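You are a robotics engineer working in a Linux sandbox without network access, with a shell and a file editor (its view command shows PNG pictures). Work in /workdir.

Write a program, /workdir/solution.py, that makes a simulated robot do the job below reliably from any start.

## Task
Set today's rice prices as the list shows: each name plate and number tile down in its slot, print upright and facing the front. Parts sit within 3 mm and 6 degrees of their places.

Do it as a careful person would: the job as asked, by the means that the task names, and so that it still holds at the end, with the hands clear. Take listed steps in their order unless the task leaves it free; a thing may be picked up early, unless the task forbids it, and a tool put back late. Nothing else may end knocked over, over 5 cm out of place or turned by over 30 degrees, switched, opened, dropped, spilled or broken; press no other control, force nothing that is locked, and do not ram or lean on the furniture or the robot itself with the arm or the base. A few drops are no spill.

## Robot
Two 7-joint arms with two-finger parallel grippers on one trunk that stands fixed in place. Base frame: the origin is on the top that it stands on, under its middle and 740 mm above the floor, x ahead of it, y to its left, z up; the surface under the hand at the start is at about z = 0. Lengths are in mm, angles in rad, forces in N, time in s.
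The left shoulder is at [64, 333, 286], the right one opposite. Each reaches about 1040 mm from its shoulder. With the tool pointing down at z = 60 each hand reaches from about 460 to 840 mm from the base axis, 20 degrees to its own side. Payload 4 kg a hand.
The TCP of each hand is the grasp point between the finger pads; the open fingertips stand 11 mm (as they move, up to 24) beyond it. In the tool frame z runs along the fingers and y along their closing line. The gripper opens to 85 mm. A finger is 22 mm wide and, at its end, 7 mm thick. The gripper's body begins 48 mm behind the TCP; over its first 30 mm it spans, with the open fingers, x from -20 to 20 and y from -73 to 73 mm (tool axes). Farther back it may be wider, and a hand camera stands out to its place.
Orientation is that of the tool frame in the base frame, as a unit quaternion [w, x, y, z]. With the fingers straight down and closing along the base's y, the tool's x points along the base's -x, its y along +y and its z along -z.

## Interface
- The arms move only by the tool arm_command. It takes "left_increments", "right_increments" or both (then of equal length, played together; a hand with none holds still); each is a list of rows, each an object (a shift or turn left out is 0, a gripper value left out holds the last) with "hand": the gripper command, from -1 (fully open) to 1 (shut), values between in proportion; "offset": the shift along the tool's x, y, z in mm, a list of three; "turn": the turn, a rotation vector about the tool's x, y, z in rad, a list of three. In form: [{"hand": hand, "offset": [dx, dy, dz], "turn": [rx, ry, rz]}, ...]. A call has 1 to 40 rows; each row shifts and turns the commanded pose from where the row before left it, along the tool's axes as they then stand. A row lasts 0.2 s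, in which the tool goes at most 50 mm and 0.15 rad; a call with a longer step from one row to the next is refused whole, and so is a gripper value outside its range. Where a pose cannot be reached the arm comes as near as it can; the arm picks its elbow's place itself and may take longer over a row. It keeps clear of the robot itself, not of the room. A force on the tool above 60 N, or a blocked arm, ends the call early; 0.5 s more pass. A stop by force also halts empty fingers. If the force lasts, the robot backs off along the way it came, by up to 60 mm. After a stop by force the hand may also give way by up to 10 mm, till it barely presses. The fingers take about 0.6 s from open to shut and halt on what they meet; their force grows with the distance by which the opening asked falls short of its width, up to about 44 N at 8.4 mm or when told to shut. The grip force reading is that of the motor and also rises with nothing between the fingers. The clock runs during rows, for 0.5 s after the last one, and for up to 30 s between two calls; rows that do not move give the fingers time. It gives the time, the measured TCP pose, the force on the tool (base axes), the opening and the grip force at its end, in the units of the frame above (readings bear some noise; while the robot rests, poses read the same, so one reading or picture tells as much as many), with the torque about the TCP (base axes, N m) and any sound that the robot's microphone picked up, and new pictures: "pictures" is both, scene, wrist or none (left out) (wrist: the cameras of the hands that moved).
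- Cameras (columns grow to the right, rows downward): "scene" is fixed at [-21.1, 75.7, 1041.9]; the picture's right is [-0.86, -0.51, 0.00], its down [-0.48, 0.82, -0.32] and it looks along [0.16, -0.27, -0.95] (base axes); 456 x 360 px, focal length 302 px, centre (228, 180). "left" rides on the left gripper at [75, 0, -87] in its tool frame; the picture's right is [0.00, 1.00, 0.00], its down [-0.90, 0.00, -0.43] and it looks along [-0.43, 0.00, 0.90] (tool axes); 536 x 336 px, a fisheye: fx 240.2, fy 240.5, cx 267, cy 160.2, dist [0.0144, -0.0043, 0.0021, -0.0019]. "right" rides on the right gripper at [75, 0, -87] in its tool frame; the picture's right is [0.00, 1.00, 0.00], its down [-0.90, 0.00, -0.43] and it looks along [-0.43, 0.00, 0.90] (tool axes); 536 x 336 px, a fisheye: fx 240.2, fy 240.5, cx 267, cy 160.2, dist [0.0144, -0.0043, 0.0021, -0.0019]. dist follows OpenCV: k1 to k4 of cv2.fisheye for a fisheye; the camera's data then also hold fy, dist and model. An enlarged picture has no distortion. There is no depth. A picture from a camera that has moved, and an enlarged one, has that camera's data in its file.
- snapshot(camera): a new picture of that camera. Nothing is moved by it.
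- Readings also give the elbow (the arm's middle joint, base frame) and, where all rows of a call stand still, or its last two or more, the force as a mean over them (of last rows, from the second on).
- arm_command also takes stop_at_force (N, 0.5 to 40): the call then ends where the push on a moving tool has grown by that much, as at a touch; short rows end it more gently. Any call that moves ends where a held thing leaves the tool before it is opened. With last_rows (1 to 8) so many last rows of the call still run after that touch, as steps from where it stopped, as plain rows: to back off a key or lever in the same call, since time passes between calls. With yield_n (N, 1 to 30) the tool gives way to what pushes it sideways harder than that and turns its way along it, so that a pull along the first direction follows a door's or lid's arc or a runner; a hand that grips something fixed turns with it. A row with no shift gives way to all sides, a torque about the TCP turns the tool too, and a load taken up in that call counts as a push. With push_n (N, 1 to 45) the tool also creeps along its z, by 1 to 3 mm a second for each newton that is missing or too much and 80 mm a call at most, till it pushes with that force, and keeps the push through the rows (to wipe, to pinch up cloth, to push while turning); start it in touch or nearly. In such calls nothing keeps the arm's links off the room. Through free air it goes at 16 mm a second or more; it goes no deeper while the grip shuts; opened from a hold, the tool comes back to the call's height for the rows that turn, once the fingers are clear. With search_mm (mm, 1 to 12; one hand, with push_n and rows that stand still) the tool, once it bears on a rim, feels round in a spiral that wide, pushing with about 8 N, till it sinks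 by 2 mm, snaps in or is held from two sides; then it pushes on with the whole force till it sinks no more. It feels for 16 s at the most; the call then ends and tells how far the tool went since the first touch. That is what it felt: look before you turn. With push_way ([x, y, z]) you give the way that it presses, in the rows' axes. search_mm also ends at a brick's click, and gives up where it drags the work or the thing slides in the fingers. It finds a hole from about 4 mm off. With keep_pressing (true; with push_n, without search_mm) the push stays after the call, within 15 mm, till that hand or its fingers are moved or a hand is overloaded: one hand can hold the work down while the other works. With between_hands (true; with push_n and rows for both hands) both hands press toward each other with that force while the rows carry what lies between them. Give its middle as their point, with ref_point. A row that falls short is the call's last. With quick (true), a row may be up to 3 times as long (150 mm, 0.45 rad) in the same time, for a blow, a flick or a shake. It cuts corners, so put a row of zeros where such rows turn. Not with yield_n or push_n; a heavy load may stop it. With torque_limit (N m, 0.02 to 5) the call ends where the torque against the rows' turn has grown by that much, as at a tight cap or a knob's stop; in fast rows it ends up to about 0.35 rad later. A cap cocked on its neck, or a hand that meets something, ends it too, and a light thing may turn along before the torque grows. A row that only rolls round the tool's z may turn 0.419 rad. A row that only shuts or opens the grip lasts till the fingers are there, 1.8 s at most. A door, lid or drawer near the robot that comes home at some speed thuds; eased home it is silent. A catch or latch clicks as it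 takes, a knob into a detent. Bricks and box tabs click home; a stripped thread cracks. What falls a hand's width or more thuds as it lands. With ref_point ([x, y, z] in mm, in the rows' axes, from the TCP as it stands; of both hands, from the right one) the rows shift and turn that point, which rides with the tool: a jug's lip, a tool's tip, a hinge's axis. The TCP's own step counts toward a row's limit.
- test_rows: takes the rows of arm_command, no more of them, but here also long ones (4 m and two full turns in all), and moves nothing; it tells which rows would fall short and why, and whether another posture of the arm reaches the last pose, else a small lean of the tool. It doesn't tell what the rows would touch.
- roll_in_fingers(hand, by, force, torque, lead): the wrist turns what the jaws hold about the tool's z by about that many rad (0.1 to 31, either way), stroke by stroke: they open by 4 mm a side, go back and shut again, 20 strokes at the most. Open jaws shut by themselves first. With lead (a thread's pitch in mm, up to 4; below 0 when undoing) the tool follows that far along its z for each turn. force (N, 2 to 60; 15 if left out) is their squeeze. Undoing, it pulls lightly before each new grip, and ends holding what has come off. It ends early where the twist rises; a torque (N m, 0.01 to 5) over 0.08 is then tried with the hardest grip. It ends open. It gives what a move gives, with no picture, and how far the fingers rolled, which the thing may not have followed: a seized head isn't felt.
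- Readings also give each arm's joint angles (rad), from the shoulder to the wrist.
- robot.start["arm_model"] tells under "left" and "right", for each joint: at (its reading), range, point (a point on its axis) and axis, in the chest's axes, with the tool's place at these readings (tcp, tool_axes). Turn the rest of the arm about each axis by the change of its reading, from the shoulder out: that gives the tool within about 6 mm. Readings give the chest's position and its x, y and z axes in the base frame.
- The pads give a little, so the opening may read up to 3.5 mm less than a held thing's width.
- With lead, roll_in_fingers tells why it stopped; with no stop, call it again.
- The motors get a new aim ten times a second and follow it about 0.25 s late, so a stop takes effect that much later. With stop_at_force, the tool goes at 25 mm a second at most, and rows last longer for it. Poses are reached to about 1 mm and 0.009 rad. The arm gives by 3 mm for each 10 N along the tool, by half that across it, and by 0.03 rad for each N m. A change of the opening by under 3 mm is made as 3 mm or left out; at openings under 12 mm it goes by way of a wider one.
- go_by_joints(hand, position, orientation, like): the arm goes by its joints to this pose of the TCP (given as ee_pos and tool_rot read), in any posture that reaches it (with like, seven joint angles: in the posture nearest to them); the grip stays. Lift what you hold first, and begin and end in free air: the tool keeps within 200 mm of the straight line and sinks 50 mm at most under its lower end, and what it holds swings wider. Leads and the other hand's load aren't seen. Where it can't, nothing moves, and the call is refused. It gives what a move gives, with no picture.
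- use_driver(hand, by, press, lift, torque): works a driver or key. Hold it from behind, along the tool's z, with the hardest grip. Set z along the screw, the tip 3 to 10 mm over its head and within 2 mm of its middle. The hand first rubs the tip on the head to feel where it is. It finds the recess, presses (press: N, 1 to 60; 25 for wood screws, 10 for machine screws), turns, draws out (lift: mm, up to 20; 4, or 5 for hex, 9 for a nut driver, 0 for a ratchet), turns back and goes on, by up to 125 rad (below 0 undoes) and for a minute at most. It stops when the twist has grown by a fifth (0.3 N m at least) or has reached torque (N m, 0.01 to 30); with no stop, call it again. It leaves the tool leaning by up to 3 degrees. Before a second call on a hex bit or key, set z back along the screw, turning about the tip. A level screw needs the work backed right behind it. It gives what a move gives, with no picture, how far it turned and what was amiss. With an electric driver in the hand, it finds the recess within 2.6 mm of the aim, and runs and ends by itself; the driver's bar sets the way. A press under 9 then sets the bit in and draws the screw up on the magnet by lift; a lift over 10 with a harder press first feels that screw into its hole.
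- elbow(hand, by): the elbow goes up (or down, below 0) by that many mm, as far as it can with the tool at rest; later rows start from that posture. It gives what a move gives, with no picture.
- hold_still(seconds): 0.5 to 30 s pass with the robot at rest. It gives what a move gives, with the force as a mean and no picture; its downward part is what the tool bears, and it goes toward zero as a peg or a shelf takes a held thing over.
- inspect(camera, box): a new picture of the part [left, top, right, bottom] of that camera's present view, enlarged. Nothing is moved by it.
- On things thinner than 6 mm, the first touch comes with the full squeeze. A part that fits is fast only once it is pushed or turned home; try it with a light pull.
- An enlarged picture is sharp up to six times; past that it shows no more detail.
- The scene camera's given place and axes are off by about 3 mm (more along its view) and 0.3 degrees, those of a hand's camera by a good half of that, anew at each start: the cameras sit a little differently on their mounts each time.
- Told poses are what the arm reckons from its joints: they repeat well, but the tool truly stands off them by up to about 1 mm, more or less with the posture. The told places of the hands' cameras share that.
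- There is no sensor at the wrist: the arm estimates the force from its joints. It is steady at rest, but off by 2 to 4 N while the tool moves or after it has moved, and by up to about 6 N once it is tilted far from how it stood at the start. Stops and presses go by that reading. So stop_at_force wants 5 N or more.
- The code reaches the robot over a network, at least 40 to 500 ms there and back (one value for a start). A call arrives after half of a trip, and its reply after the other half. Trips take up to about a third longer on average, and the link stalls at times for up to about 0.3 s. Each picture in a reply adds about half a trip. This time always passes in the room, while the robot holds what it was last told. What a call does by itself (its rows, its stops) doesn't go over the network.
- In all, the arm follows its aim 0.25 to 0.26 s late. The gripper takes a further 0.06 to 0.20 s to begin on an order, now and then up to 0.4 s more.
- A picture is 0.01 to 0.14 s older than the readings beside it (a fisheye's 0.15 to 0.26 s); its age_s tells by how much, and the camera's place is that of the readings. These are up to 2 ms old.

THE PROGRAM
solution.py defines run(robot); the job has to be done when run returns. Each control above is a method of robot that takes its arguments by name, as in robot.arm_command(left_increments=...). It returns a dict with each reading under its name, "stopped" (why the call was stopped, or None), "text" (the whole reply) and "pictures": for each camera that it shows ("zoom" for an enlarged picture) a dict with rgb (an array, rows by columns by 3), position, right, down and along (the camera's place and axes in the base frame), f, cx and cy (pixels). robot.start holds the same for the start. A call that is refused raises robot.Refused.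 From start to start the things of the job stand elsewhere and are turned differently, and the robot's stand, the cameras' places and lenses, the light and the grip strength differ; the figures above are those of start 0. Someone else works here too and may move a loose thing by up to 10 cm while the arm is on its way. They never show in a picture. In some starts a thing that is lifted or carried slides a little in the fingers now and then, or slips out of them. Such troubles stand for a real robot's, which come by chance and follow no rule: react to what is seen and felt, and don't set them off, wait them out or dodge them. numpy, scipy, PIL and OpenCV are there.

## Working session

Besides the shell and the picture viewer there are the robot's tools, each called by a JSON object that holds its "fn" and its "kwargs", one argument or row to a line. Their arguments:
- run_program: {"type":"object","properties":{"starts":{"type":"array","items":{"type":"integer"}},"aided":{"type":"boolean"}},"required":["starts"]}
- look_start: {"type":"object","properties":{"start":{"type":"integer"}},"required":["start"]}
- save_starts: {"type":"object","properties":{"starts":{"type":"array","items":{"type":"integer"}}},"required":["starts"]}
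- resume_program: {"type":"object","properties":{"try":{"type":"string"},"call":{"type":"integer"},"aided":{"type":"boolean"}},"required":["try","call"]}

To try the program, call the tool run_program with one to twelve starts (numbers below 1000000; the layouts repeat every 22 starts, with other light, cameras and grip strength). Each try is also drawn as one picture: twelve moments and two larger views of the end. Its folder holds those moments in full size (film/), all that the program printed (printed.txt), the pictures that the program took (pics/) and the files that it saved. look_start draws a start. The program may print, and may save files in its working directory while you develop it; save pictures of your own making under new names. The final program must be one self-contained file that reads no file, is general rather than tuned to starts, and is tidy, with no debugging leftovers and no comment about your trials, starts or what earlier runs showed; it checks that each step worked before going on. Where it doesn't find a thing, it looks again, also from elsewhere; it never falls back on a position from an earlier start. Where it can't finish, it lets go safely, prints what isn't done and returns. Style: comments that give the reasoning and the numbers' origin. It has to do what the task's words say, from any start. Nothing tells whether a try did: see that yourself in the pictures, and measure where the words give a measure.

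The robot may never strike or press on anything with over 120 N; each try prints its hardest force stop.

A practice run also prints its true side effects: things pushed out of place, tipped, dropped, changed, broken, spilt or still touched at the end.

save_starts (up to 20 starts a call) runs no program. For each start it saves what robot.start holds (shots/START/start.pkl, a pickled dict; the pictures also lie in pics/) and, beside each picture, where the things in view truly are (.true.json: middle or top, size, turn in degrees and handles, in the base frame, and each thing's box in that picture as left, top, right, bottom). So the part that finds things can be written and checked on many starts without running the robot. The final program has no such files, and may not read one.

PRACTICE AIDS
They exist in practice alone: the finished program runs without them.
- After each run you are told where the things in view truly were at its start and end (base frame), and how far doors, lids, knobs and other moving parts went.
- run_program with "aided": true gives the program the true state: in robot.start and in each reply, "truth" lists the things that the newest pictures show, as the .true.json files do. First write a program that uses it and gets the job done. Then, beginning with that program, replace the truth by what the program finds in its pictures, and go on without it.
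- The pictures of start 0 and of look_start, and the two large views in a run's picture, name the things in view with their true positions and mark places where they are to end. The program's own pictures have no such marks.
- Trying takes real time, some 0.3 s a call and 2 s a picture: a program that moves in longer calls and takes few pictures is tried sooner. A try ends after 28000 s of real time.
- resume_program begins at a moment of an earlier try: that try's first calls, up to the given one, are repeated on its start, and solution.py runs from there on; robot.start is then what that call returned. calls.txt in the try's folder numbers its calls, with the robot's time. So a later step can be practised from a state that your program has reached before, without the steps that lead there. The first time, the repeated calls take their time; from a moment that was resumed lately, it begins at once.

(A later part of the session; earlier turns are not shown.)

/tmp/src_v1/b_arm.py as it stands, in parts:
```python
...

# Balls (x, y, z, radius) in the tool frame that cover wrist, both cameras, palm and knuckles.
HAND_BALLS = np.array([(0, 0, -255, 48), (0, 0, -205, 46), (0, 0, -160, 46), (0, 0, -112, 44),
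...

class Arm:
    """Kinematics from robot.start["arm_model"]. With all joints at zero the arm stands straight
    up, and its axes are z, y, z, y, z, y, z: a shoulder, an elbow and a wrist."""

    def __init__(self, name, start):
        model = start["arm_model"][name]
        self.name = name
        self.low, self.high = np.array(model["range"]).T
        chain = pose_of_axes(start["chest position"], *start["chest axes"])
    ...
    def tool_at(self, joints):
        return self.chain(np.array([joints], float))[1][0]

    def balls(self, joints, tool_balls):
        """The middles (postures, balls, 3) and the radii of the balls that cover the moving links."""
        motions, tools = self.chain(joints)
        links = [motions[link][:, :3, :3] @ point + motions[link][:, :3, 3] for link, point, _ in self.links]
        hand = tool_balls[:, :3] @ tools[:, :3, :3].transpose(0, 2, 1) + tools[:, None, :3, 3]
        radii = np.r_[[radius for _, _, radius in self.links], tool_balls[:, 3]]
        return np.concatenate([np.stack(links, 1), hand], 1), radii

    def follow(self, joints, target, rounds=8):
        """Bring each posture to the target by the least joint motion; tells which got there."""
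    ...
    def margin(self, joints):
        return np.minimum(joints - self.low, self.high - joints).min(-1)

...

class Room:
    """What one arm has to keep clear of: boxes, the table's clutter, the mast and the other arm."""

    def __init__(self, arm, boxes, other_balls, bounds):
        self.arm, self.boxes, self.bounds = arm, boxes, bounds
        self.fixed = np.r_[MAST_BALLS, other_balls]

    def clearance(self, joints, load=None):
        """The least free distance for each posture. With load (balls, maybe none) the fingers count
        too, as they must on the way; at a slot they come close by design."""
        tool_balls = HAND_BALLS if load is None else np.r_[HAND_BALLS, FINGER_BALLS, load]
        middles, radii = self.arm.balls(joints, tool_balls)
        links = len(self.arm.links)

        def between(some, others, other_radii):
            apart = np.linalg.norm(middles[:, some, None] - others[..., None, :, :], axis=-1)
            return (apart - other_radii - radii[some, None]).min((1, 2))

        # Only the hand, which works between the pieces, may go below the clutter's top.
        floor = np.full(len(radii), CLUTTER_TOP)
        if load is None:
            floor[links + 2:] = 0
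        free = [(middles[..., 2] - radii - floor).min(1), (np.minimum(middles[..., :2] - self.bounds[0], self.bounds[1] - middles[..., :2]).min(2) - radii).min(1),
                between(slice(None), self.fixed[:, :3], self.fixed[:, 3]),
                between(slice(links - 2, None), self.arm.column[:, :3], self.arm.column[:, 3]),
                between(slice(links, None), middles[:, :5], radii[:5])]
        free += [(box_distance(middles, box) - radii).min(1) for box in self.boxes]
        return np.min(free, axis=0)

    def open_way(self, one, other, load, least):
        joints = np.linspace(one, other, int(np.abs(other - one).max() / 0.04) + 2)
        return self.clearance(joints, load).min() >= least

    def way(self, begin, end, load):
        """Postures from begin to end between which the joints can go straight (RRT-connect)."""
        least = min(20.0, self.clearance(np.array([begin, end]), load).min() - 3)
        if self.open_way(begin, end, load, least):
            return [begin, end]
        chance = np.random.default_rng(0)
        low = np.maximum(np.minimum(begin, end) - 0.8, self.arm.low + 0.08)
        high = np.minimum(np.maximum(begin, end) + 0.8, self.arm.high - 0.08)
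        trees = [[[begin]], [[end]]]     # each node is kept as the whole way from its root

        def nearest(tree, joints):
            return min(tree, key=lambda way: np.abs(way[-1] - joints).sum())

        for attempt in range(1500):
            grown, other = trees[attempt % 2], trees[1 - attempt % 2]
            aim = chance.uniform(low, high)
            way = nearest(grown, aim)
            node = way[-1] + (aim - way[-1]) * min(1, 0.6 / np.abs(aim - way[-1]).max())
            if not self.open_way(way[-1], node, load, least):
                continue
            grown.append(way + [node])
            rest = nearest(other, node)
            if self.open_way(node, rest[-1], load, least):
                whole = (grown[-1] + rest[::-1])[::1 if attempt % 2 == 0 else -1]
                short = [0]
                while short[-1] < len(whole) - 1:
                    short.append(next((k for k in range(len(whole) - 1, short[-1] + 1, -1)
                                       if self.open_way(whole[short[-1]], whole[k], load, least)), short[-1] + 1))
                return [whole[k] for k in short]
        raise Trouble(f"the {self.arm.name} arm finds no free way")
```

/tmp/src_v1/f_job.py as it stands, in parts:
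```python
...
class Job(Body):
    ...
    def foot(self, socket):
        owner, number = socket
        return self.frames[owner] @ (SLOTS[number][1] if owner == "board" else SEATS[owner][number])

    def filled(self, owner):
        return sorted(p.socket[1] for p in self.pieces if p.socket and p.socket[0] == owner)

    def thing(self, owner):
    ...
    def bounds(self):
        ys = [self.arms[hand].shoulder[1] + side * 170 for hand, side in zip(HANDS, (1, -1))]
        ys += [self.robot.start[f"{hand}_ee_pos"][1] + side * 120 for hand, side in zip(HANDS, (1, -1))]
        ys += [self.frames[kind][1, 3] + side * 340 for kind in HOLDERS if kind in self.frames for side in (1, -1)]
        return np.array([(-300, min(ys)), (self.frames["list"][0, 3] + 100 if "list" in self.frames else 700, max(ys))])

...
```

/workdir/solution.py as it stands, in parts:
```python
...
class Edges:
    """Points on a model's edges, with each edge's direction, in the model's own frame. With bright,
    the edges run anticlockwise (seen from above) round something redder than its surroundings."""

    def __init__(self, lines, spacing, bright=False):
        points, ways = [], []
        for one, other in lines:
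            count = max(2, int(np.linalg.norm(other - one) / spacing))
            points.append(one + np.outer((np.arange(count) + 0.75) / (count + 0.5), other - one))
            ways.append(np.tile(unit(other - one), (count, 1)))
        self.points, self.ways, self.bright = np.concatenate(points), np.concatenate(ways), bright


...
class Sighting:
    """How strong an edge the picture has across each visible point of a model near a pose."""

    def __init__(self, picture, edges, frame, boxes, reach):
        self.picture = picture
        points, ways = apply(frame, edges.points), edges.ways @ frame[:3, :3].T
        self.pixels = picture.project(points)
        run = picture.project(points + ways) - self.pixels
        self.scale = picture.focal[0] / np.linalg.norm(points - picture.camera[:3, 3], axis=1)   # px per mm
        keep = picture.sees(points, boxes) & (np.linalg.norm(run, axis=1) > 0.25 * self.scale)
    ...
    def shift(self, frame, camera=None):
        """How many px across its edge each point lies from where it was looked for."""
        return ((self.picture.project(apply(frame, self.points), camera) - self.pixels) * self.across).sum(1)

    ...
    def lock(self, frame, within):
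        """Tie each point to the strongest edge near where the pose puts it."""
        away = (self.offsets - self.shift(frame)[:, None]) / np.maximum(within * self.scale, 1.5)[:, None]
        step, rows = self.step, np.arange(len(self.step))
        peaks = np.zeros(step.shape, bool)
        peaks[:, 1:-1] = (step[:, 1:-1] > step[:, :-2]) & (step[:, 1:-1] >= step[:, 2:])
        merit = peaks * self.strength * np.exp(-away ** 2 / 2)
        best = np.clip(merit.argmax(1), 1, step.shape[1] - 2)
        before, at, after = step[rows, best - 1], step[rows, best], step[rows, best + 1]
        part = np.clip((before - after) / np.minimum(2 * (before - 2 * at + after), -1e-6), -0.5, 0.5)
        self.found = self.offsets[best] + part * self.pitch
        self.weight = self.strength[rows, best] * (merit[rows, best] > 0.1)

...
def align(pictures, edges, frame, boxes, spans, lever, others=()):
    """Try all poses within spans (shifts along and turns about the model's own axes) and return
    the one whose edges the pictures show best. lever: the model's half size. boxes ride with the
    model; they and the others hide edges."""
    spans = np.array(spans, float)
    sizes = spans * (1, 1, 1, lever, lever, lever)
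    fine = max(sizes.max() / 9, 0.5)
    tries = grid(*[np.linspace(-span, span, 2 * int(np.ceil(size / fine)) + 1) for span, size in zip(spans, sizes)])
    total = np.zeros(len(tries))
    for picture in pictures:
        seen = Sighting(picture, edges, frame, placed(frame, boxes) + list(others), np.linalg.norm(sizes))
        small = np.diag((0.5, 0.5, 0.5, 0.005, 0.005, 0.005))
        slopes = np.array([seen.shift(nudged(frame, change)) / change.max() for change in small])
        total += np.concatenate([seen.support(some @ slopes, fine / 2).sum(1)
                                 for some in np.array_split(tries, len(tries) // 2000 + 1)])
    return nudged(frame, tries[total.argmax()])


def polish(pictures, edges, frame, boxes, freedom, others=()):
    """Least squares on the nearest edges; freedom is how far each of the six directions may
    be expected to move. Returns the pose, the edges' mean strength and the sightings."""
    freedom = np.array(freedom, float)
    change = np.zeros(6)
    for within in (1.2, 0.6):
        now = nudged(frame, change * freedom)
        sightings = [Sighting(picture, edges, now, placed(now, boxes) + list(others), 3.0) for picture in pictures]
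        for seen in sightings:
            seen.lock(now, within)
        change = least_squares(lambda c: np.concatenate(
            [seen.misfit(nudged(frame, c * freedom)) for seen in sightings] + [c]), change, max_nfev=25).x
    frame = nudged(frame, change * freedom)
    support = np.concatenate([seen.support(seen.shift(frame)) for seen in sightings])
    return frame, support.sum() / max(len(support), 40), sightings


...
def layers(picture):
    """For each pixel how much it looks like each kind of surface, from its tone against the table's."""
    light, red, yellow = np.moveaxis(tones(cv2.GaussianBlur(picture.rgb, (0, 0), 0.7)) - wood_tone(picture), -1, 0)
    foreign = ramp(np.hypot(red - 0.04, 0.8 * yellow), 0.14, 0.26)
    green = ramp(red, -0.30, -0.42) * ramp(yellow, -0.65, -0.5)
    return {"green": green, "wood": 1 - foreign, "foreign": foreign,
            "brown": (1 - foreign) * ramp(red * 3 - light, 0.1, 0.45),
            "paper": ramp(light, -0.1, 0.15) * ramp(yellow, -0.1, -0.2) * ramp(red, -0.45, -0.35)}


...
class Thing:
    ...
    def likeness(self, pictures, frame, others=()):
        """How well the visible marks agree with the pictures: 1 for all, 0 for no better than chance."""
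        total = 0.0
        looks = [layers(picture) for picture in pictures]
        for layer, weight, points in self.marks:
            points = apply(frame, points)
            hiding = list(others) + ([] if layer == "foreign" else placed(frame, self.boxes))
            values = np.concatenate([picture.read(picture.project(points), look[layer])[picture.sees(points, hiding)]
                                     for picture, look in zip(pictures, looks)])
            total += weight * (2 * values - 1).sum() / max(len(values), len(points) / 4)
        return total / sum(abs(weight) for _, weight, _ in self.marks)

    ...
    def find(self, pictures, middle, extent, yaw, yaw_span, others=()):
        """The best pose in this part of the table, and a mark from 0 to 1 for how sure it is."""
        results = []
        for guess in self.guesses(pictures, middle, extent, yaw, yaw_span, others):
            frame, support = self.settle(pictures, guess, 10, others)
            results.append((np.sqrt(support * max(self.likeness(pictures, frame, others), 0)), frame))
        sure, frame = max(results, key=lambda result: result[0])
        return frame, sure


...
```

View /workdir/view/a.png

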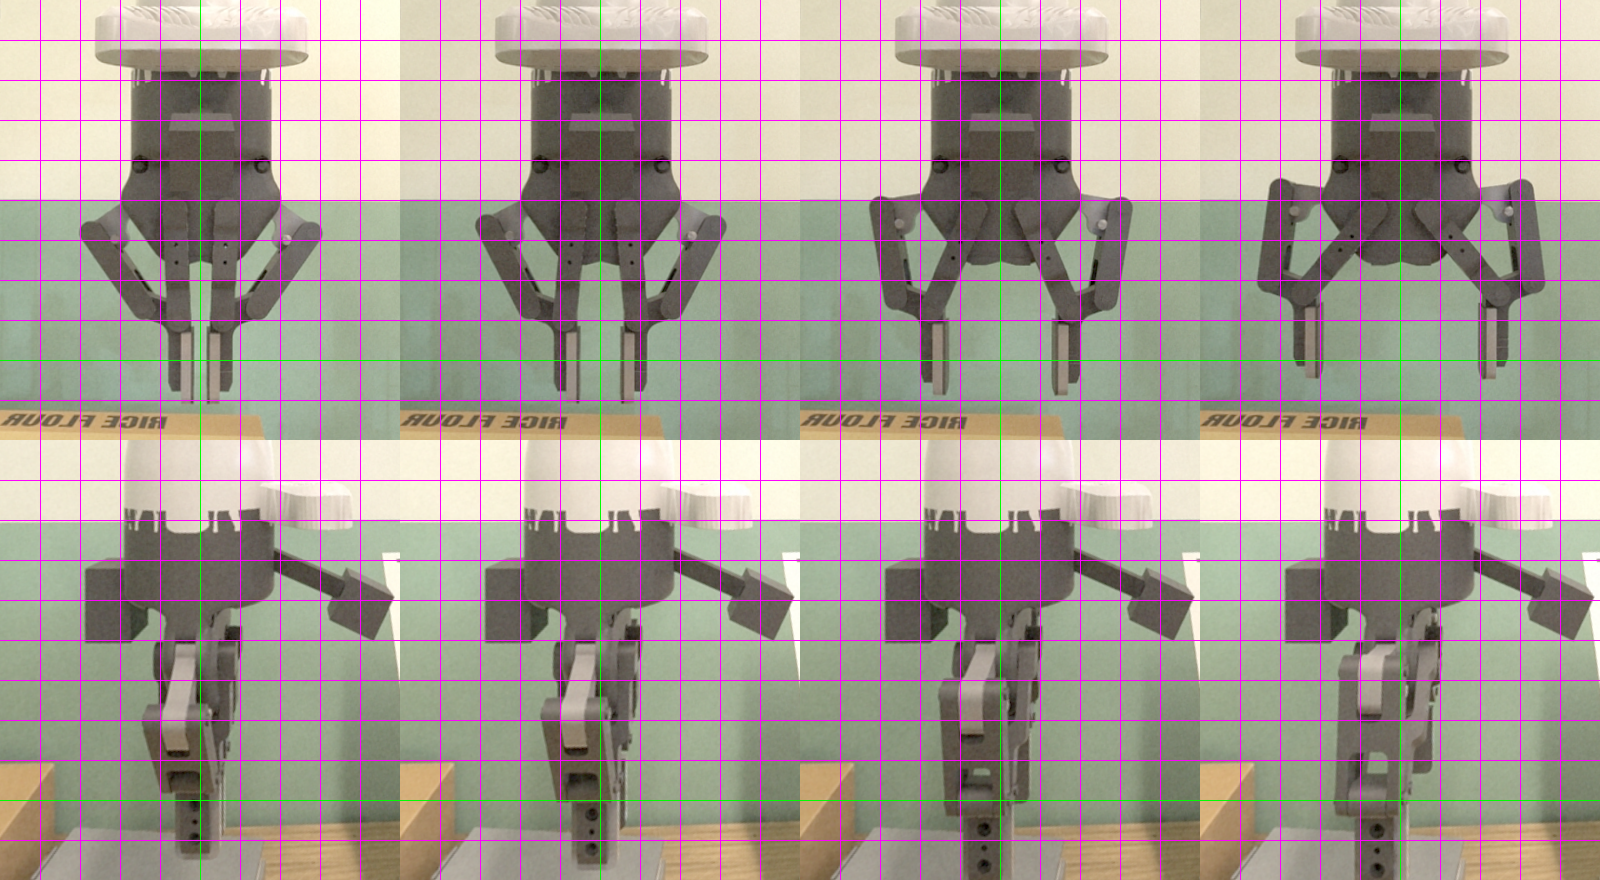

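```bash
cd /workdir && mkdir -p old && cp -r src old/src_v1 && cp dev.py old/dev_v1.py && cat > src/a_geom.py <<'EOF'
"""Set the rice prices: read the list, then move each plate and tile from its holder to its slot.

The list's cells have the colours of the pieces that they ask for. Each piece is pinched by its
faces, carried upright and lowered into its slot, with a look before and after each of these steps.
One that slips out is searched for, picked up as it lies and, if need be, passed to the other hand.

Lengths are in mm and angles in rad. A pose is a 4x4 matrix in the base frame. Board, holders,
list and pieces all have x to the right as seen from their front, y to their back and z up.
"""
import itertools

import cv2
import numpy as np
from scipy.ndimage import gaussian_filter, gaussian_filter1d
from scipy.optimize import least_squares, linear_sum_assignment
from scipy.spatial.transform import Rotation

HANDS = ("left", "right")
UP = np.array([0.0, 0.0, 1.0])


class Trouble(Exception):
    """A step did not work; the text says what was seen or felt."""


class NoWay(Trouble):
    """No posture or path was found, and nothing was moved."""


# ---------------------------------------------------------------------------- poses and boxes
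def pose(at=(0, 0, 0), turn=(0, 0, 0)):
    """The pose with this place and this rotation vector."""
    result = np.eye(4)
    result[:3, :3] = Rotation.from_rotvec(np.array(turn, float)).as_matrix()
    result[:3, 3] = at
    return result


def pose_of_axes(at, x, y, z):
    result = np.eye(4)
    result[:3] = np.column_stack([x, y, z, at])
    return result


def flat_pose(x, y, yaw):
    return pose((x, y, 0), (0, 0, yaw))


def yaw_of(frame):
    return np.arctan2(frame[1, 0], frame[0, 0])


def raised(frame, by):
    return pose((0, 0, by)) @ frame


def backed(tool, by):
    """The tool drawn back along its fingers."""
    return tool @ pose((0, 0, -by))


def nudged(frame, change):
    """The pose shifted along and turned about its own axes."""
    return frame @ pose(change[:3], change[3:])


def inverse(frame):
    return np.linalg.inv(frame)


def apply(frame, points):
    return np.asarray(points, float) @ frame[:3, :3].T + frame[:3, 3]


def turn_of(frame):
    return Rotation.from_matrix(frame[:3, :3]).as_rotvec()


def gap(one, other):
    """The distance and the angle between two poses."""
    step = inverse(one) @ other
    return np.linalg.norm(step[:3, 3]), np.linalg.norm(turn_of(step))


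def close_to(one, other, distance, angle):
    return np.all(np.array(gap(one, other)) < (distance, angle))


def unit(vectors):
    return vectors / np.maximum(np.linalg.norm(vectors, axis=-1, keepdims=True), 1e-9)


def direction(bearing, dip):
    """The unit vector with this bearing that points this far below the level, in degrees."""
    bearing, dip = np.radians([bearing, dip])
    return np.array([np.cos(bearing) * np.cos(dip), np.sin(bearing) * np.cos(dip), -np.sin(dip)])


def ramp(values, zero, one):
    return np.clip((values - zero) / (one - zero), 0, 1).astype(np.float32)


def grid(*axes):
    return np.stack(np.meshgrid(*axes, indexing="ij"), -1).reshape(-1, len(axes)).astype(float)


def block(foot, size):
    """A box, as (pose of its middle, half sizes), that stands on the pose foot."""
    return foot @ pose((0, 0, size[2] / 2)), np.array(size, float) / 2


def placed(frame, boxes):
    return [(frame @ middle, half) for middle, half in boxes]


def grown(boxes, by):
    return [(middle, half + by) for middle, half in boxes]


def shell(boxes, spacing):
    """Points on the boxes' surfaces, corners included, at most spacing apart."""
    points = []
    for middle, half in boxes:
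        lattice = grid(*[np.linspace(-1, 1, int(2 * size / spacing) + 2) for size in half])
        points.append(apply(middle, lattice[np.abs(lattice).max(1) == 1] * half))
    return np.concatenate(points)


def outside(points, boxes):
    """How far each point lies outside the nearest box; below 0 within one."""
    least = np.full(points.shape[:-1], np.inf)
    for middle, half in boxes:
        beyond = np.abs((points - middle[:3, 3]) @ middle[:3, :3]) - half
        least = np.minimum(least, np.linalg.norm(np.maximum(beyond, 0), axis=-1) + np.minimum(beyond.max(-1), 0))
    return least


def nearby(boxes, point, radius):
    return [box for box in boxes if outside(point, [box]) < radius]


# ---------------------------------------------------------------------------- the things
# All sizes were measured in enlarged pictures of the hand cameras. A piece's frame is at its middle.
THICK, HEIGHT = 7.0, 56.0
SIZE = {"plate": np.array([100.0, THICK, HEIGHT]), "tile": np.array([40.0, THICK, HEIGHT])}
PRINT_WIDTH = {"plate": 82.0, "tile": 20.0}
# A box looks the same after these half turns; only the print tells them apart.
FLIPS = [pose(turn=np.pi * np.array(axis)) for axis in ((0, 0, 0), (0, 0, 1), (0, 1, 0), (1, 0, 0))]

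SOCKET = 12.0                        # depth of a slot; its 2 mm lead-in catches a piece 2.4 mm off
STEP_RUN, BOARD_WIDTH = 46.0, 248.0
TREADS = [((step - 1.5) * STEP_RUN, 22.0 + 24.0 * step) for step in range(4)]    # as (y, z)
# The slots, from the low step up and from left to right, as (kind, pose of the piece).
SLOTS = [(kind, pose((x, y, z + HEIGHT / 2)))
         for y, z in TREADS for kind, x in (("plate", -56.5), ("tile", 36.5), ("tile", 90.5))]
STEP_BOXES = [block(pose((0, y, 0)), (BOARD_WIDTH, STEP_RUN, z)) for y, z in TREADS]
RIM_BOXES = [block(raised(slot, -HEIGHT / 2), (SIZE[kind][0] + 9.3, THICK + 8.9, SOCKET)) for kind, slot in SLOTS]

# A holder is a base with rows of sockets, in which the pieces' feet stand 20 above the table.
BASES = {"plate": (242.0, 110.0, 18.0), "tile": (210.0, 144.0, 18.0)}
SEAT_ROWS = {"plate": ((-60, 60), (-28, 28)), "tile": ((-70, 0, 70), (-50, 0, 50))}
SEATS = {kind: [pose((x, y, 20 + HEIGHT / 2)) for y in ys for x in xs] for kind, (xs, ys) in SEAT_ROWS.items()}
SEAT_BOXES = {kind: [block(raised(seat, -2 - HEIGHT / 2), (SIZE[kind][0] + 11, THICK + 10.4, SOCKET))
                     for seat in seats] for kind, seats in SEATS.items()}

# The list is a 420 x 300 sheet that leans back by 30 degrees on two ribs and a base plate. Its
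# cells, as (left, right, bottom, top) on the sheet, come in the order of SLOTS.
SHEET = pose((0, -96, 86), (-np.radians(30.5), 0, 0))
CELLS = [(left, right, 15 + 65 * row, 68 + 65 * row)
         for row in range(4) for left, right in ((-126, 44), (65, 120), (133, 188))]
LIST_BOXES = [block(SHEET @ pose((0, 3, 0)), (420, 6, 300)), block(pose(), (348, 202, 4))]
LIST_BOXES += [block(pose((x, 5, 0)), (10, 190, 86)) for x in (-120, 120)]

BODIES = {"board": STEP_BOXES + RIM_BOXES, "list": LIST_BOXES}
BODIES.update({kind: [block(pose(), size)] + SEAT_BOXES[kind] for kind, size in BASES.items()})
SOCKETS = {("board", number): slot for number, slot in enumerate(SLOTS)}
SOCKETS.update({(kind, number): (kind, seat) for kind in SEATS for number, seat in enumerate(SEATS[kind])})
CLUTTER_TOP = 95.0                   # the cartons, 90 high, are the tallest things that are not modelled


def piece_box(frame, kind):
    return frame, SIZE[kind] / 2


def on_sheet(points):
    return apply(SHEET, np.insert(np.array(points, float), 1, 0, axis=-1))


EOF
python3 - <<'EOF'
s=open('/workdir/src/b_arm.py').read()
head=s[:s.index('# Balls (x, y, z, radius)')]
arm=s[s.index('class Arm:'):s.index('class Room:')]
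hand='''def fingertip(opening):
    """How far the fingertips stand beyond the TCP: they ride on 57 mm links, 11 when open, 24 when shut."""
    return np.sqrt(57 ** 2 - (opening / 2 - 5.7) ** 2) - 32.6


def hand_boxes(opening):
    """The hand's shape in the tool frame, as the other hand's camera shows it."""
    inner, tip = opening / 2, fingertip(opening)
    boxes = [block(pose((0, 0, -98)), (40, 80, 50)), block(pose((0, 0, -155)), (76, 76, 60)),    # palm and wrist
             block(pose((81, 0, -118)), (34, 34, 40)), block(pose((-42, 0, -119)), (32, 34, 40))]    # cameras
    knuckle = np.array([56 + 0.04 * opening, -62 - 0.25 * opening])
    links = (((inner + 23, tip - 48), knuckle, 28), ((inner + 9, tip - 46), (13, -74), 40), ((31, -80), knuckle, 14))
    for side in (-1, 1):
        boxes += [block(pose((0, side * (inner + 3.5), tip - 38)), (22, 7, 38)),
                  block(pose((0, side * (inner + 9.5), tip - 41)), (20, 6, 34)),
                  block(pose((0, side * (inner + 15), tip - 56)), (28, 28, 17))]
        for one, other, width in links:
            (y, z), (run, rise) = np.add(one, other) / 2, np.subtract(other, one)
            boxes.append((pose((0, side * y, z), (np.arctan2(-side * run, rise), 0, 0)),
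                          np.array([width, 13, np.hypot(run, rise) + 12]) / 2))
    return boxes


# For quick checks, balls (x, y, z, radius) in the tool frame cover the same shape and the arm's end.
WRIST_BALLS = np.array([(0, 0, -255, 48), (0, 0, -205, 46), (0, 0, -160, 46), (52, 22, -165, 30), (52, -22, -165, 30)])
HAND_BALLS = np.r_[WRIST_BALLS, [(0, 0, -112, 44), (84, 0, -103, 28), (50, 0, -112, 22), (-42, 0, -99, 27),
                                 (0, 48, -70, 19), (0, -48, -70, 19), (0, 0, -70, 26)]].astype(float)


def finger_balls(opening):
    inner, tip = opening / 2, fingertip(opening)
    return np.array([ball for side in (-1, 1) for ball in
                     ((0, side * (inner + 14), tip - 52, 23), (0, side * (inner + 5), tip - 14, 17))])


# The trunk's mast leans back from the base's origin and carries a head.
MAST_BALLS = np.array([(0, 0, 30, 50), (40, 0, 105, 40), (-40, 0, 105, 45), (-120, -15, 820, 115)]
                      + [(-160 * t, 0, 120 + 590 * t, 30) for t in np.linspace(0, 1, 15)], float)


'''
room='''class Room:
    """What one arm has to keep clear of: boxes, balls (the mast and the other arm), the table's
    clutter, the bounds of the work in x and y, and postures in which it has met something."""

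    def __init__(self, arm, boxes, balls, bounds, blocked):
        self.arm, self.boxes, self.balls, self.bounds, self.blocked = arm, boxes, balls, bounds, blocked

    def clearance(self, joints, load=None):
        """The least free distance for each posture. On the way, load gives the balls of the fingers
        and what they hold. Without it the hand is at work, close to things by design, and only the
        arm is checked against those."""
        middles, radii = self.arm.balls(joints, HAND_BALLS if load is None else np.r_[HAND_BALLS, load])
        links = len(self.arm.links)
        arm = slice(links + len(WRIST_BALLS) if load is None else None)

        def between(some, others, other_radii):
            apart = np.linalg.norm(middles[:, some, None] - others[..., None, :, :], axis=-1)
            return (apart - other_radii - radii[some, None]).min((1, 2))

        # A hand at work may go below the clutter's top; a load is carried just above it.
        floor = np.full(len(radii), CLUTTER_TOP)
        floor[links + 2:] = 0 if load is None else CLUTTER_TOP - 20
        inside = np.minimum(middles[..., :2] - self.bounds[0], self.bounds[1] - middles[..., :2]).min(2)
        free = [(middles[..., 2] - radii - floor).min(1), (inside - radii).min(1),
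                (outside(middles[:, arm], self.boxes) - radii[arm]).min(1),
                between(slice(None), self.balls[:, :3], self.balls[:, 3]),
                between(slice(links - 2, None), self.arm.column[:, :3], self.arm.column[:, 3]),
                between(slice(links, None), middles[:, :5], radii[:5])]
        free += [200 * (np.abs(joints - posture).max(1) - 0.3) for posture in self.blocked]
        return np.min(free, axis=0)

    def way(self, begin, end, load):
        """Postures from begin to end between which the joints can go straight: at once, by a raised
        middle, or else as two random trees find them (RRT-connect)."""
        ends = np.array([begin, end])
        at_ends = self.clearance(ends, load)

        def is_open(*nodes):
            joints = np.concatenate([np.linspace(one, other, int(np.abs(other - one).max() / 0.04) + 2)
                                     for one, other in zip(nodes, nodes[1:])])
            # 12 mm to spare; near an end that has less, the demand grows by 30 mm for each rad.
            demand = (at_ends - 3 + 30 * np.abs(joints[:, None] - ends).max(2)).min(1)
            return np.all(self.clearance(joints, load) >= np.minimum(demand, 12))

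        if is_open(begin, end):
            return [begin, end]
        middle = ends.mean(0)
        for rise in (30, 60, 100, 150):
            (via,), (there,) = self.arm.follow(middle[None], raised(self.arm.tool_at(middle), rise))
            if there and self.arm.margin(via) > 0.05 and is_open(begin, via, end):
                return [begin, via, end]
        chance = np.random.default_rng(0)
        low = np.maximum(ends.min(0) - 0.8, self.arm.low + 0.08)
        high = np.minimum(ends.max(0) + 0.8, self.arm.high - 0.08)
        trees = [[[begin]], [[end]]]     # each node is kept as the whole way from its root

        def nearest(tree, joints):
            return min(tree, key=lambda way: np.abs(way[-1] - joints).sum())

        for attempt in range(1500):
            growing, other = trees[attempt % 2], trees[1 - attempt % 2]
            aim = chance.uniform(low, high)
            way = nearest(growing, aim)
            node = way[-1] + (aim - way[-1]) * min(1, chance.uniform(0.1, 0.7) / np.abs(aim - way[-1]).max())
            if not is_open(way[-1], node):
                continue
            growing.append(way + [node])
            rest = nearest(other, node)
            if is_open(node, rest[-1]):
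                whole = (growing[-1] + rest[::-1])[::1 if attempt % 2 == 0 else -1]
                short = [0]
                while short[-1] < len(whole) - 1:
                    short.append(next((k for k in range(len(whole) - 1, short[-1] + 1, -1)
                                       if is_open(whole[short[-1]], whole[k])), short[-1] + 1))
                return [whole[k] for k in short]
        raise NoWay(f"the {self.arm.name} arm finds no free way")


'''
open('/workdir/src/b_arm.py','w').write(head+hand+arm+room)
EOF
cat > src/c_pic.py <<'EOF'
# ---------------------------------------------------------------------------- pictures
WOOD = np.array([4.9, 0.25, 0.45], np.float32)    # the table top's usual tone


def tones(rgb):
    """Brightness, redness and yellowness as logarithms, so that shade and colour cast only shift
    them. The 12 keeps the grain of dark pixels out."""
    red, green, blue = np.moveaxis(np.log(np.asarray(rgb, np.float32) + 12), -1, 0)
    return np.stack([(red + green + blue) / 3, red - green, green - blue], -1)


def colour_cast(rgb):
    """What a camera adds to all tones. The table top, which fills most of a view, is the grey card."""
    off = tones(rgb[::2, ::2]).reshape(-1, 3) - WOOD
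    wood = off[np.all(np.abs(off) < (0.7, 0.22, 0.32), axis=1)]
    return np.median(wood, axis=0) if len(wood) > 400 else np.zeros(3, np.float32)


def crossing(box, eye, rays):
    """How far from the eye each ray enters the box; infinite where it misses."""
    middle, half = box
    origin, rays = (eye - middle[:3, 3]) @ middle[:3, :3], rays @ middle[:3, :3] + 1e-12
    one, other = (-half - origin) / rays, (half - origin) / rays
    enter, leave = np.minimum(one, other).max(-1), np.maximum(one, other).min(-1)
    return np.where((enter < leave) & (leave > 0), enter, np.inf)


class Picture:
    """A picture with its camera. mount corrects the told camera pose, in the camera's own axes.
    boxes and balls cover the robot, which hides what is behind it."""

    def __init__(self, data, mount=np.eye(4), cast=0.0, boxes=(), balls=()):
        self.data, self.cast, self.boxes, self.balls = data, cast, list(boxes), balls
        self.rgb = np.asarray(data["rgb"], np.float32)
        self.told = pose_of_axes(data["position"], data["right"], data["down"], data["along"])
        self.told[:3, :3] = Rotation.from_matrix(self.told[:3, :3]).as_matrix()
        self.camera = self.told @ mount
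        self.eye = self.camera[:3, 3]
        self.focal = np.array([data["f"], data.get("fy", data["f"])])
        self.centre = np.array([data["cx"], data["cy"]])
        self.size = np.array(self.rgb.shape[1::-1])
        self.fisheye = data.get("model") == "fisheye"

    def tones(self):
        return tones(cv2.GaussianBlur(self.rgb, (0, 0), 0.7)) - self.cast

    def bend(self, angle):
        return 1 + sum(k * angle ** (2 * i + 2) for i, k in enumerate(self.data["dist"]))

    def project(self, points, camera=None):
        seen = apply(inverse(self.camera if camera is None else camera), points)
        if self.fisheye:
            radius = np.maximum(np.linalg.norm(seen[..., :2], axis=-1, keepdims=True), 1e-9)
            angle = np.minimum(np.arctan2(radius, seen[..., 2:]), 1.5)
            return seen[..., :2] / radius * angle * self.bend(angle) * self.focal + self.centre
        return seen[..., :2] / np.maximum(seen[..., 2:], 1e-3) * self.focal + self.centre

    def rays(self, pixels):
        """Unit directions in the base frame."""
        flat = (np.asarray(pixels, float) - self.centre) / self.focal
        along = np.ones(flat.shape[:-1] + (1,))
        if self.fisheye:
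            radius = np.maximum(np.linalg.norm(flat, axis=-1, keepdims=True), 1e-9)
            angle = radius / self.bend(radius / self.bend(radius))
            flat, along = flat / radius * np.sin(angle), np.cos(angle)
        return unit(np.concatenate([flat, along], -1)) @ self.camera[:3, :3].T

    def shows(self, pixels):
        inside = ((pixels >= 1) & (pixels <= self.size - 2)).all(-1)
        if self.fisheye:    # the lens's image circle ends about 1.1 rad off its axis
            inside &= np.linalg.norm((pixels - self.centre) / self.focal, axis=-1) < 1.08
        return inside

    def read(self, pixels, layer=None):
        """The colours (or the values of a layer of the picture's size) at these pixels."""
        layer = self.rgb if layer is None else layer
        flat = np.clip(pixels, -10, 10000).astype(np.float32).reshape(-1, 2)
        rows = np.resize(flat, (len(flat) // 1000 + 1, 1000, 2))    # remap takes no very long row
        values = cv2.remap(layer, rows, None, cv2.INTER_LINEAR)
        return values.reshape(-1, *layer.shape[2:])[:len(flat)].reshape(pixels.shape[:-1] + layer.shape[2:])

    def tone_at(self, points):
        return tones(self.read(self.project(points))) - self.cast

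    def depth(self, rays, boxes, balls=()):
        """How far each ray goes till it meets one of the boxes or balls."""
        depth = np.full(len(rays), np.inf)

        def grazing(middle, radius):
            toward = middle - self.eye
            along = rays @ toward
            return np.flatnonzero((toward @ toward - along ** 2 < radius ** 2) & (along > -radius)), along

        for box in boxes:
            near, _ = grazing(box[0][:3, 3], np.linalg.norm(box[1]))
            depth[near] = np.minimum(depth[near], crossing(box, self.eye, rays[near]))
        for ball in balls:
            near, along = grazing(ball[:3], ball[3])
            depth[near] = np.minimum(depth[near], along[near])
        return depth

    def sees(self, points, boxes=()):
        """Which points lie in the picture with nothing between them and the camera. Boxes are taken
        0.1 smaller, so that their own surface counts as seen."""
        depth = self.depth(unit(points - self.eye), grown(boxes, -0.1) + self.boxes, self.balls)
        return self.shows(self.project(points)) & (depth > np.linalg.norm(points - self.eye, axis=-1) - 0.1)

    def render(self, groups=()):
        """For each pixel the distance to what it should show, and what that is: 0 for the table,
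        1 and up for these groups of boxes, -1 for the robot or nothing."""
        pixels = grid(np.arange(self.size[1]), np.arange(self.size[0]))[:, ::-1]
        rays = self.rays(pixels)
        depths = [self.depth(rays, self.boxes, self.balls), self.eye[2] / np.maximum(-rays[:, 2], 0.05)]
        depths = np.array(depths + [self.depth(rays, boxes) for boxes in groups], np.float32)
        labels = np.where(self.shows(pixels), depths.argmin(0) - 1, -1)
        return depths.min(0).reshape(self.size[::-1]), labels.reshape(self.size[::-1])


EOF
cat > src/d_fit.py <<'EOF'
# ---------------------------------------------------------------------------- fitting models to edges
class Edges:
    """Points on a model's edges, with each edge's direction, in the model's own frame. With bright,
    the edges run anticlockwise (seen from above) round something redder than its surroundings."""

    def __init__(self, lines, spacing, bright=False):
        points, ways = [], []
        for one, other in lines:
            count = max(3, int(np.linalg.norm(other - one) / spacing))
            points.append(one + np.outer((np.arange(count) + 0.75) / (count + 0.5), other - one))
            ways.append(np.tile(unit(other - one), (count, 1)))
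        self.points, self.ways, self.bright = np.concatenate(points), np.concatenate(ways), bright


def ring(corners):
    return list(zip(corners, np.roll(corners, -1, axis=0)))


def top_corners(box):
    return apply(box[0], box[1] * np.array([(-1, -1, 1), (1, -1, 1), (1, 1, 1), (-1, 1, 1)]))


def box_lines(box):
    top = top_corners(box)
    bottom = top - 2 * box[1][2] * box[0][:3, 2]
    return ring(top) + list(zip(top, bottom)) + ring(bottom)


class Sighting:
    """How strong an edge the picture has across each visible point of a model near a pose."""

    def __init__(self, picture, edges, frame, boxes, reach):
        self.picture = picture
        points, ways = apply(frame, edges.points), edges.ways @ frame[:3, :3].T
        self.pixels = picture.project(points)
        run = picture.project(points + ways) - self.pixels
        self.scale = picture.focal[0] / np.linalg.norm(points - picture.eye, axis=1)    # px per mm
        keep = picture.sees(points, boxes) & (np.linalg.norm(run, axis=1) > 0.25 * self.scale)
        self.points, self.pixels, self.scale, run = edges.points[keep], self.pixels[keep], self.scale[keep], run[keep]
        # Each direction gets the same say, or long edges would drown the short ones that cross them.
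        axis = np.abs(edges.ways[keep]).argmax(1)
        self.share = 1 / np.maximum(np.bincount(axis, minlength=3), 0.04 * len(keep) + 2)[axis]
        along = unit(run)
        self.across = np.c_[-along[:, 1], along[:, 0]]
        self.typical = np.median(self.scale) if keep.any() else 1.0
        self.pitch = max(0.5, reach * self.typical / 40)
        count = int((reach * self.typical + 3) / self.pitch)
        self.offsets = np.arange(-count, count + 1) * self.pitch
        lines = self.pixels[:, None] + self.offsets[:, None] * self.across[:, None]
        colours = np.mean([picture.read(lines + aside * along[:, None]) for aside in (-2, -1, 0, 1, 2)], axis=0)
        slope = gaussian_filter1d(colours, max(1.0, 0.9 / self.pitch), axis=1, order=1)
        rise = np.maximum(-slope[..., 0], 0) if edges.bright else np.linalg.norm(slope, axis=-1) * 0.7
        # The step in grey levels that this slope stands for; wood grain makes up to about 15.
        self.step = rise * 2.5 * max(1.0, 1.2 / self.pitch) * picture.shows(lines)
        self.strength = self.step ** 2 / (self.step ** 2 + (60 if edges.bright else 22) ** 2)

    def shift(self, frame, camera=None):
        """How many px across its edge each point lies from where it was looked for."""
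        return ((self.picture.project(apply(frame, self.points), camera) - self.pixels) * self.across).sum(1)

    def support(self, shifts, blur=0.0):
        """The points' edge strengths at these shifts, summed by their shares; blur is in mm."""
        strength = self.strength
        if blur:
            strength = gaussian_filter1d(strength, max(0.3, blur * self.typical / self.pitch), axis=1)
        index = np.rint((shifts - self.offsets[0]) / self.pitch).astype(int)
        return strength[np.arange(len(strength)), np.clip(index, 0, len(self.offsets) - 1)] @ self.share

    def lock(self, frame, within):
        """Tie each point to the strongest edge near where the pose puts it."""
        away = (self.offsets - self.shift(frame)[:, None]) / np.maximum(within * self.scale, 1.5)[:, None]
        step, rows = self.step, np.arange(len(self.step))
        peaks = np.zeros(step.shape, bool)
        peaks[:, 1:-1] = (step[:, 1:-1] > step[:, :-2]) & (step[:, 1:-1] >= step[:, 2:])
        merit = peaks * self.strength * np.exp(-away ** 2 / 2)
        best = np.clip(merit.argmax(1), 1, step.shape[1] - 2)
        before, at, after = step[rows, best - 1], step[rows, best], step[rows, best + 1]
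        part = np.clip((before - after) / np.minimum(2 * (before - 2 * at + after), -1e-6), -0.5, 0.5)
        self.found = self.offsets[best] + part * self.pitch
        self.weight = self.strength[rows, best] * (merit[rows, best] > 0.1)

    def misfit(self, frame, camera=None, firm=False):
        """Residuals in units of the edges' noise (1 px); unless firm, strays are flattened."""
        error = self.shift(frame, camera) - self.found
        return self.weight * (error if firm else np.sign(error) * np.sqrt(np.log1p(error ** 2)))


class Model:
    """A rigid thing: its boxes, which hide its own far edges, its edges, and its half size."""

    def __init__(self, boxes, edges, lever):
        self.boxes, self.edges, self.lever = boxes, edges, lever

    def sight(self, pictures, frame, reach, others):
        return [Sighting(picture, self.edges, frame, placed(frame, self.boxes) + list(others), reach)
                for picture in pictures]

    def align(self, pictures, frame, spans, others=()):
        """Try all poses within spans (shifts along and turns about the model's own axes) and
        return the one whose edges the pictures show best. The other boxes hide edges."""
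        sizes = np.array(spans) * np.repeat((1, self.lever), 3)
        fine = max(sizes.max() / 9, 0.5)
        tries = grid(*[np.linspace(-span, span, 2 * int(np.ceil(size / fine)) + 1) for span, size in zip(spans, sizes)])
        total = -1e-6 * np.abs(tries).sum(1)    # where nothing is seen, the pose stays
        for seen in self.sight(pictures, frame, np.linalg.norm(sizes), others):
            small = np.diag((0.5, 0.5, 0.5, 0.005, 0.005, 0.005))
            slopes = np.array([seen.shift(nudged(frame, change)) / change.max() for change in small])
            total += np.concatenate([seen.support(some @ slopes, fine / 2)
                                     for some in np.array_split(tries, len(tries) // 2000 + 1)])
        return nudged(frame, tries[total.argmax()])

    def polish(self, pictures, frame, freedom, others=()):
        """Least squares on the nearest edges; freedom is how far each of the six directions may
        be expected to move. Returns the pose and the edges' mean strength, from 0 to 1."""
        freedom, change = np.array(freedom, float), np.zeros(6)
        for within in (1.2, 0.6):
            now = nudged(frame, change * freedom)
            sightings = self.sight(pictures, now, 3.0, others)
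            for seen in sightings:
                seen.lock(now, within)
            change = least_squares(lambda c: np.concatenate(
                [seen.misfit(nudged(frame, c * freedom)) for seen in sightings] + [c]), change, max_nfev=25).x
        frame = nudged(frame, change * freedom)
        support = sum(seen.support(seen.shift(frame)) for seen in sightings)
        return frame, support / max(sum(seen.share.sum() for seen in sightings), 1.5)


def piece_model(kind):
    """A piece's edges are rounded, which makes it look 0.2 smaller all round."""
    box, = grown([piece_box(np.eye(4), kind)], -0.2)
    return Model([box], Edges(box_lines(box), 4), np.linalg.norm(box[1]))


# ---------------------------------------------------------------------------- finding board, holders and list
def layers(picture):
    """For each pixel how much it looks like each kind of surface, from its tone against the table's."""
    light, red, yellow = np.moveaxis(picture.tones() - WOOD, -1, 0)
    foreign = ramp(np.hypot(red - 0.04, 0.8 * yellow), 0.14, 0.26)
    green = ramp(red, -0.30, -0.42) * ramp(yellow, -0.65, -0.5)
    return {"green": green, "wood": 1 - foreign, "foreign": foreign,
            "brown": (1 - foreign) * ramp(red * 3 - light, 0.1, 0.45),
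            "paper": ramp(light, -0.1, 0.15) * ramp(yellow, -0.1, -0.2) * ramp(red, -0.45, -0.35)}


def border(length, depth):
    return Edges(ring(top_corners(block(pose(), (length, depth, 0)))), 24).points


class Thing(Model):
    """A model that stands on the table, with marks (layer, weight, points) that say what its
    surfaces and surroundings look like."""

    def __init__(self, boxes, edges, lever, marks):
        super().__init__(boxes, edges, lever)
        self.marks = marks

    def guesses(self, pictures, middle, extent, yaw_span, others):
        """The best six poses for the marks, on a 4 mm and 3 degree grid about the pose middle."""
        cell, pad = 4.0, 70    # the pad is wider than any thing's half
        shape = (2 * np.array(extent) / cell).astype(int) + 1
        corner = middle[:2, 3] - extent
        table = np.stack(np.meshgrid(*[corner[i] + (np.arange(shape[i] + 2 * pad) - pad) * cell for i in (0, 1)],
                                     indexing="ij"), -1)
        maps = {}
        for picture in pictures:
            look, clear = layers(picture), (picture.render()[1] >= 0).astype(np.float32)
            for z in {z for _, _, points in self.marks for z in points[:, 2]}:
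                pixels = picture.project(np.dstack([table, np.full(table.shape[:2], z)]))
                shown = picture.read(pixels, clear)
                for layer in {layer for layer, _, points in self.marks if z in points[:, 2]}:
                    maps[layer, z] = maps.get((layer, z), 0) + (picture.read(pixels, look[layer]) - 0.5) * shown
        yaws = yaw_of(middle) + np.radians(np.arange(-yaw_span, yaw_span + 1, 3))
        scores = np.zeros((len(yaws), *shape), np.float32)
        for score, yaw in zip(scores, yaws):
            for layer, weight, points in self.marks:
                cells = np.rint(apply(flat_pose(0, 0, yaw), points)[:, :2] / cell).astype(int) + pad
                for (i, j), z in zip(cells, points[:, 2]):
                    score += maps[layer, z][i:i + shape[0], j:j + shape[1]] * np.float32(weight / len(points))
        # No thing's middle can be within 40 of another thing.
        scores[:, outside(np.dstack([table, np.full(table.shape[:2], 10)])[pad:-pad, pad:-pad], others) < 40] = -np.inf
        found = []
        for _ in range(6):
            k, i, j = np.unravel_index(scores.argmax(), scores.shape)
            found.append(flat_pose(*(corner + cell * np.array([i, j])), yaws[k]))
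            scores[max(k - 2, 0):k + 3, max(i - 3, 0):i + 4, max(j - 3, 0):j + 4] = -np.inf
        return found

    def likeness(self, pictures, frame, others):
        """How well the visible marks agree with the pictures: 1 for all, 0 for no better than chance."""
        total = 0.0
        looks = [layers(picture) for picture in pictures]
        for layer, weight, points in self.marks:
            points = apply(frame, points)
            hiding = list(others) + ([] if layer == "foreign" else placed(frame, self.boxes))
            values = np.concatenate([picture.read(picture.project(points), look[layer])[picture.sees(points, hiding)]
                                     for picture, look in zip(pictures, looks)])
            total += weight * (2 * values - 1).sum() / max(len(values), len(points) / 4)
        return total / sum(abs(weight) for _, weight, _ in self.marks)

    def settle(self, pictures, frame, span, others=()):
        """The pose on the table, within span of the given one, at which the edges fit; and how well."""
        frame = flat_pose(*frame[:2, 3], yaw_of(frame))
        while span > 2:
            frame = self.align(pictures, frame, (span, span, 0, 0, 0, span / self.lever), others)
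            span /= 3
        return self.polish(pictures, frame, (2, 2, 0.3, 0, 0, 0.02), others)

    def find(self, pictures, middle, extent, yaw_span, others):
        """The best pose in this part of the table, and a mark from 0 to 1 for how sure it is."""
        results = []
        for guess in self.guesses(pictures, middle, extent, yaw_span, others):
            frame, support = self.settle(pictures, guess, 10, others)
            results.append((frame, np.sqrt(support * max(self.likeness(pictures, frame, others), 0))))
        return max(results, key=lambda result: result[1])


def board_thing(filled):
    """The green board with its white rims, and pieces in the slots whose numbers are in filled."""
    treads = np.concatenate([grid(np.linspace(-112, 112, 15), (y - 15, y + 14), [z]) for y, z in TREADS])
    rims = Edges([line for box in RIM_BOXES for line in ring(top_corners(box))], 8, bright=True)
    marks = [("green", 2, treads), ("green", -1, border(BOARD_WIDTH + 50, 4 * STEP_RUN + 50))]
    return Thing(BODIES["board"] + [piece_box(SLOTS[i][1], SLOTS[i][0]) for i in filled], rims, 130, marks)


def holder_thing(kind, filled):
    """A brown holder with pieces in the seats whose numbers are in filled."""
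    length, depth, top = BASES[kind]
    pieces = [box for i in filled for box in placed(SEATS[kind][i], piece_model(kind).boxes)]
    lines = [line for box in BODIES[kind][:1] + pieces for line in box_lines(box)]
    lines += [line for i, box in enumerate(SEAT_BOXES[kind]) if i not in filled for line in ring(top_corners(box))]
    rows = np.array(SEAT_ROWS[kind][1])
    lanes = np.r_[(rows[1:] + rows[:-1]) / 2, 8 - depth / 2, depth / 2 - 8]
    around = border(length + 24, depth + 24)
    marks = [("brown", 1, grid(np.linspace(8 - length / 2, length / 2 - 8, 14), lanes, [top])),
             ("brown", -0.7, around), ("wood", 0.5, around)]
    if filled:
        body = grid(np.arange(8 - SIZE[kind][0] / 2, SIZE[kind][0] / 2, 12), [0], (8, 24))
        marks.append(("foreign", min(1.0, 0.2 * len(filled)), np.concatenate([apply(box[0], body) for box in pieces])))
    return Thing(BODIES[kind] + pieces, Edges(lines, 8), 120, marks)


def list_thing():
    """White paper between the coloured cells, and a green bar under each row."""
    outlines = [(-210, 210, 0, 300)] + CELLS + [(-138, 201, bottom - 7.5, bottom) for _, _, bottom, _ in CELLS[::3]]
    lines = [line for a, b, c, d in outlines for line in ring(on_sheet([(a, c), (b, c), (b, d), (a, d)]))]
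    heights = 41 + 65 * np.arange(4)
    marks = [("paper", 2, on_sheet(grid((-205, -140, -133, 54, 126, 195, 203), heights))),
             ("paper", -1, on_sheet(grid((71, 77, 108, 114, 139, 145, 176, 182), heights))),
             ("green", 0.7, on_sheet(grid(np.linspace(-130, 195, 10), heights - 30)))]
    return Thing(LIST_BOXES[:1], Edges(lines, 16), 220, marks)


EOF
cat > src/e_loose.py <<'EOF'
# ---------------------------------------------------------------------------- telling and finding pieces
def shades(tone):
    """The tones that a paint takes on from deep shade to full light, with and without some gloss."""
    light, red, yellow = tone
    green = light - (red - yellow) / 3
    linear = (np.maximum(np.exp([green + red, green, green - yellow]) - 12, 1) / 255) ** 2.2    # sRGB's gamma
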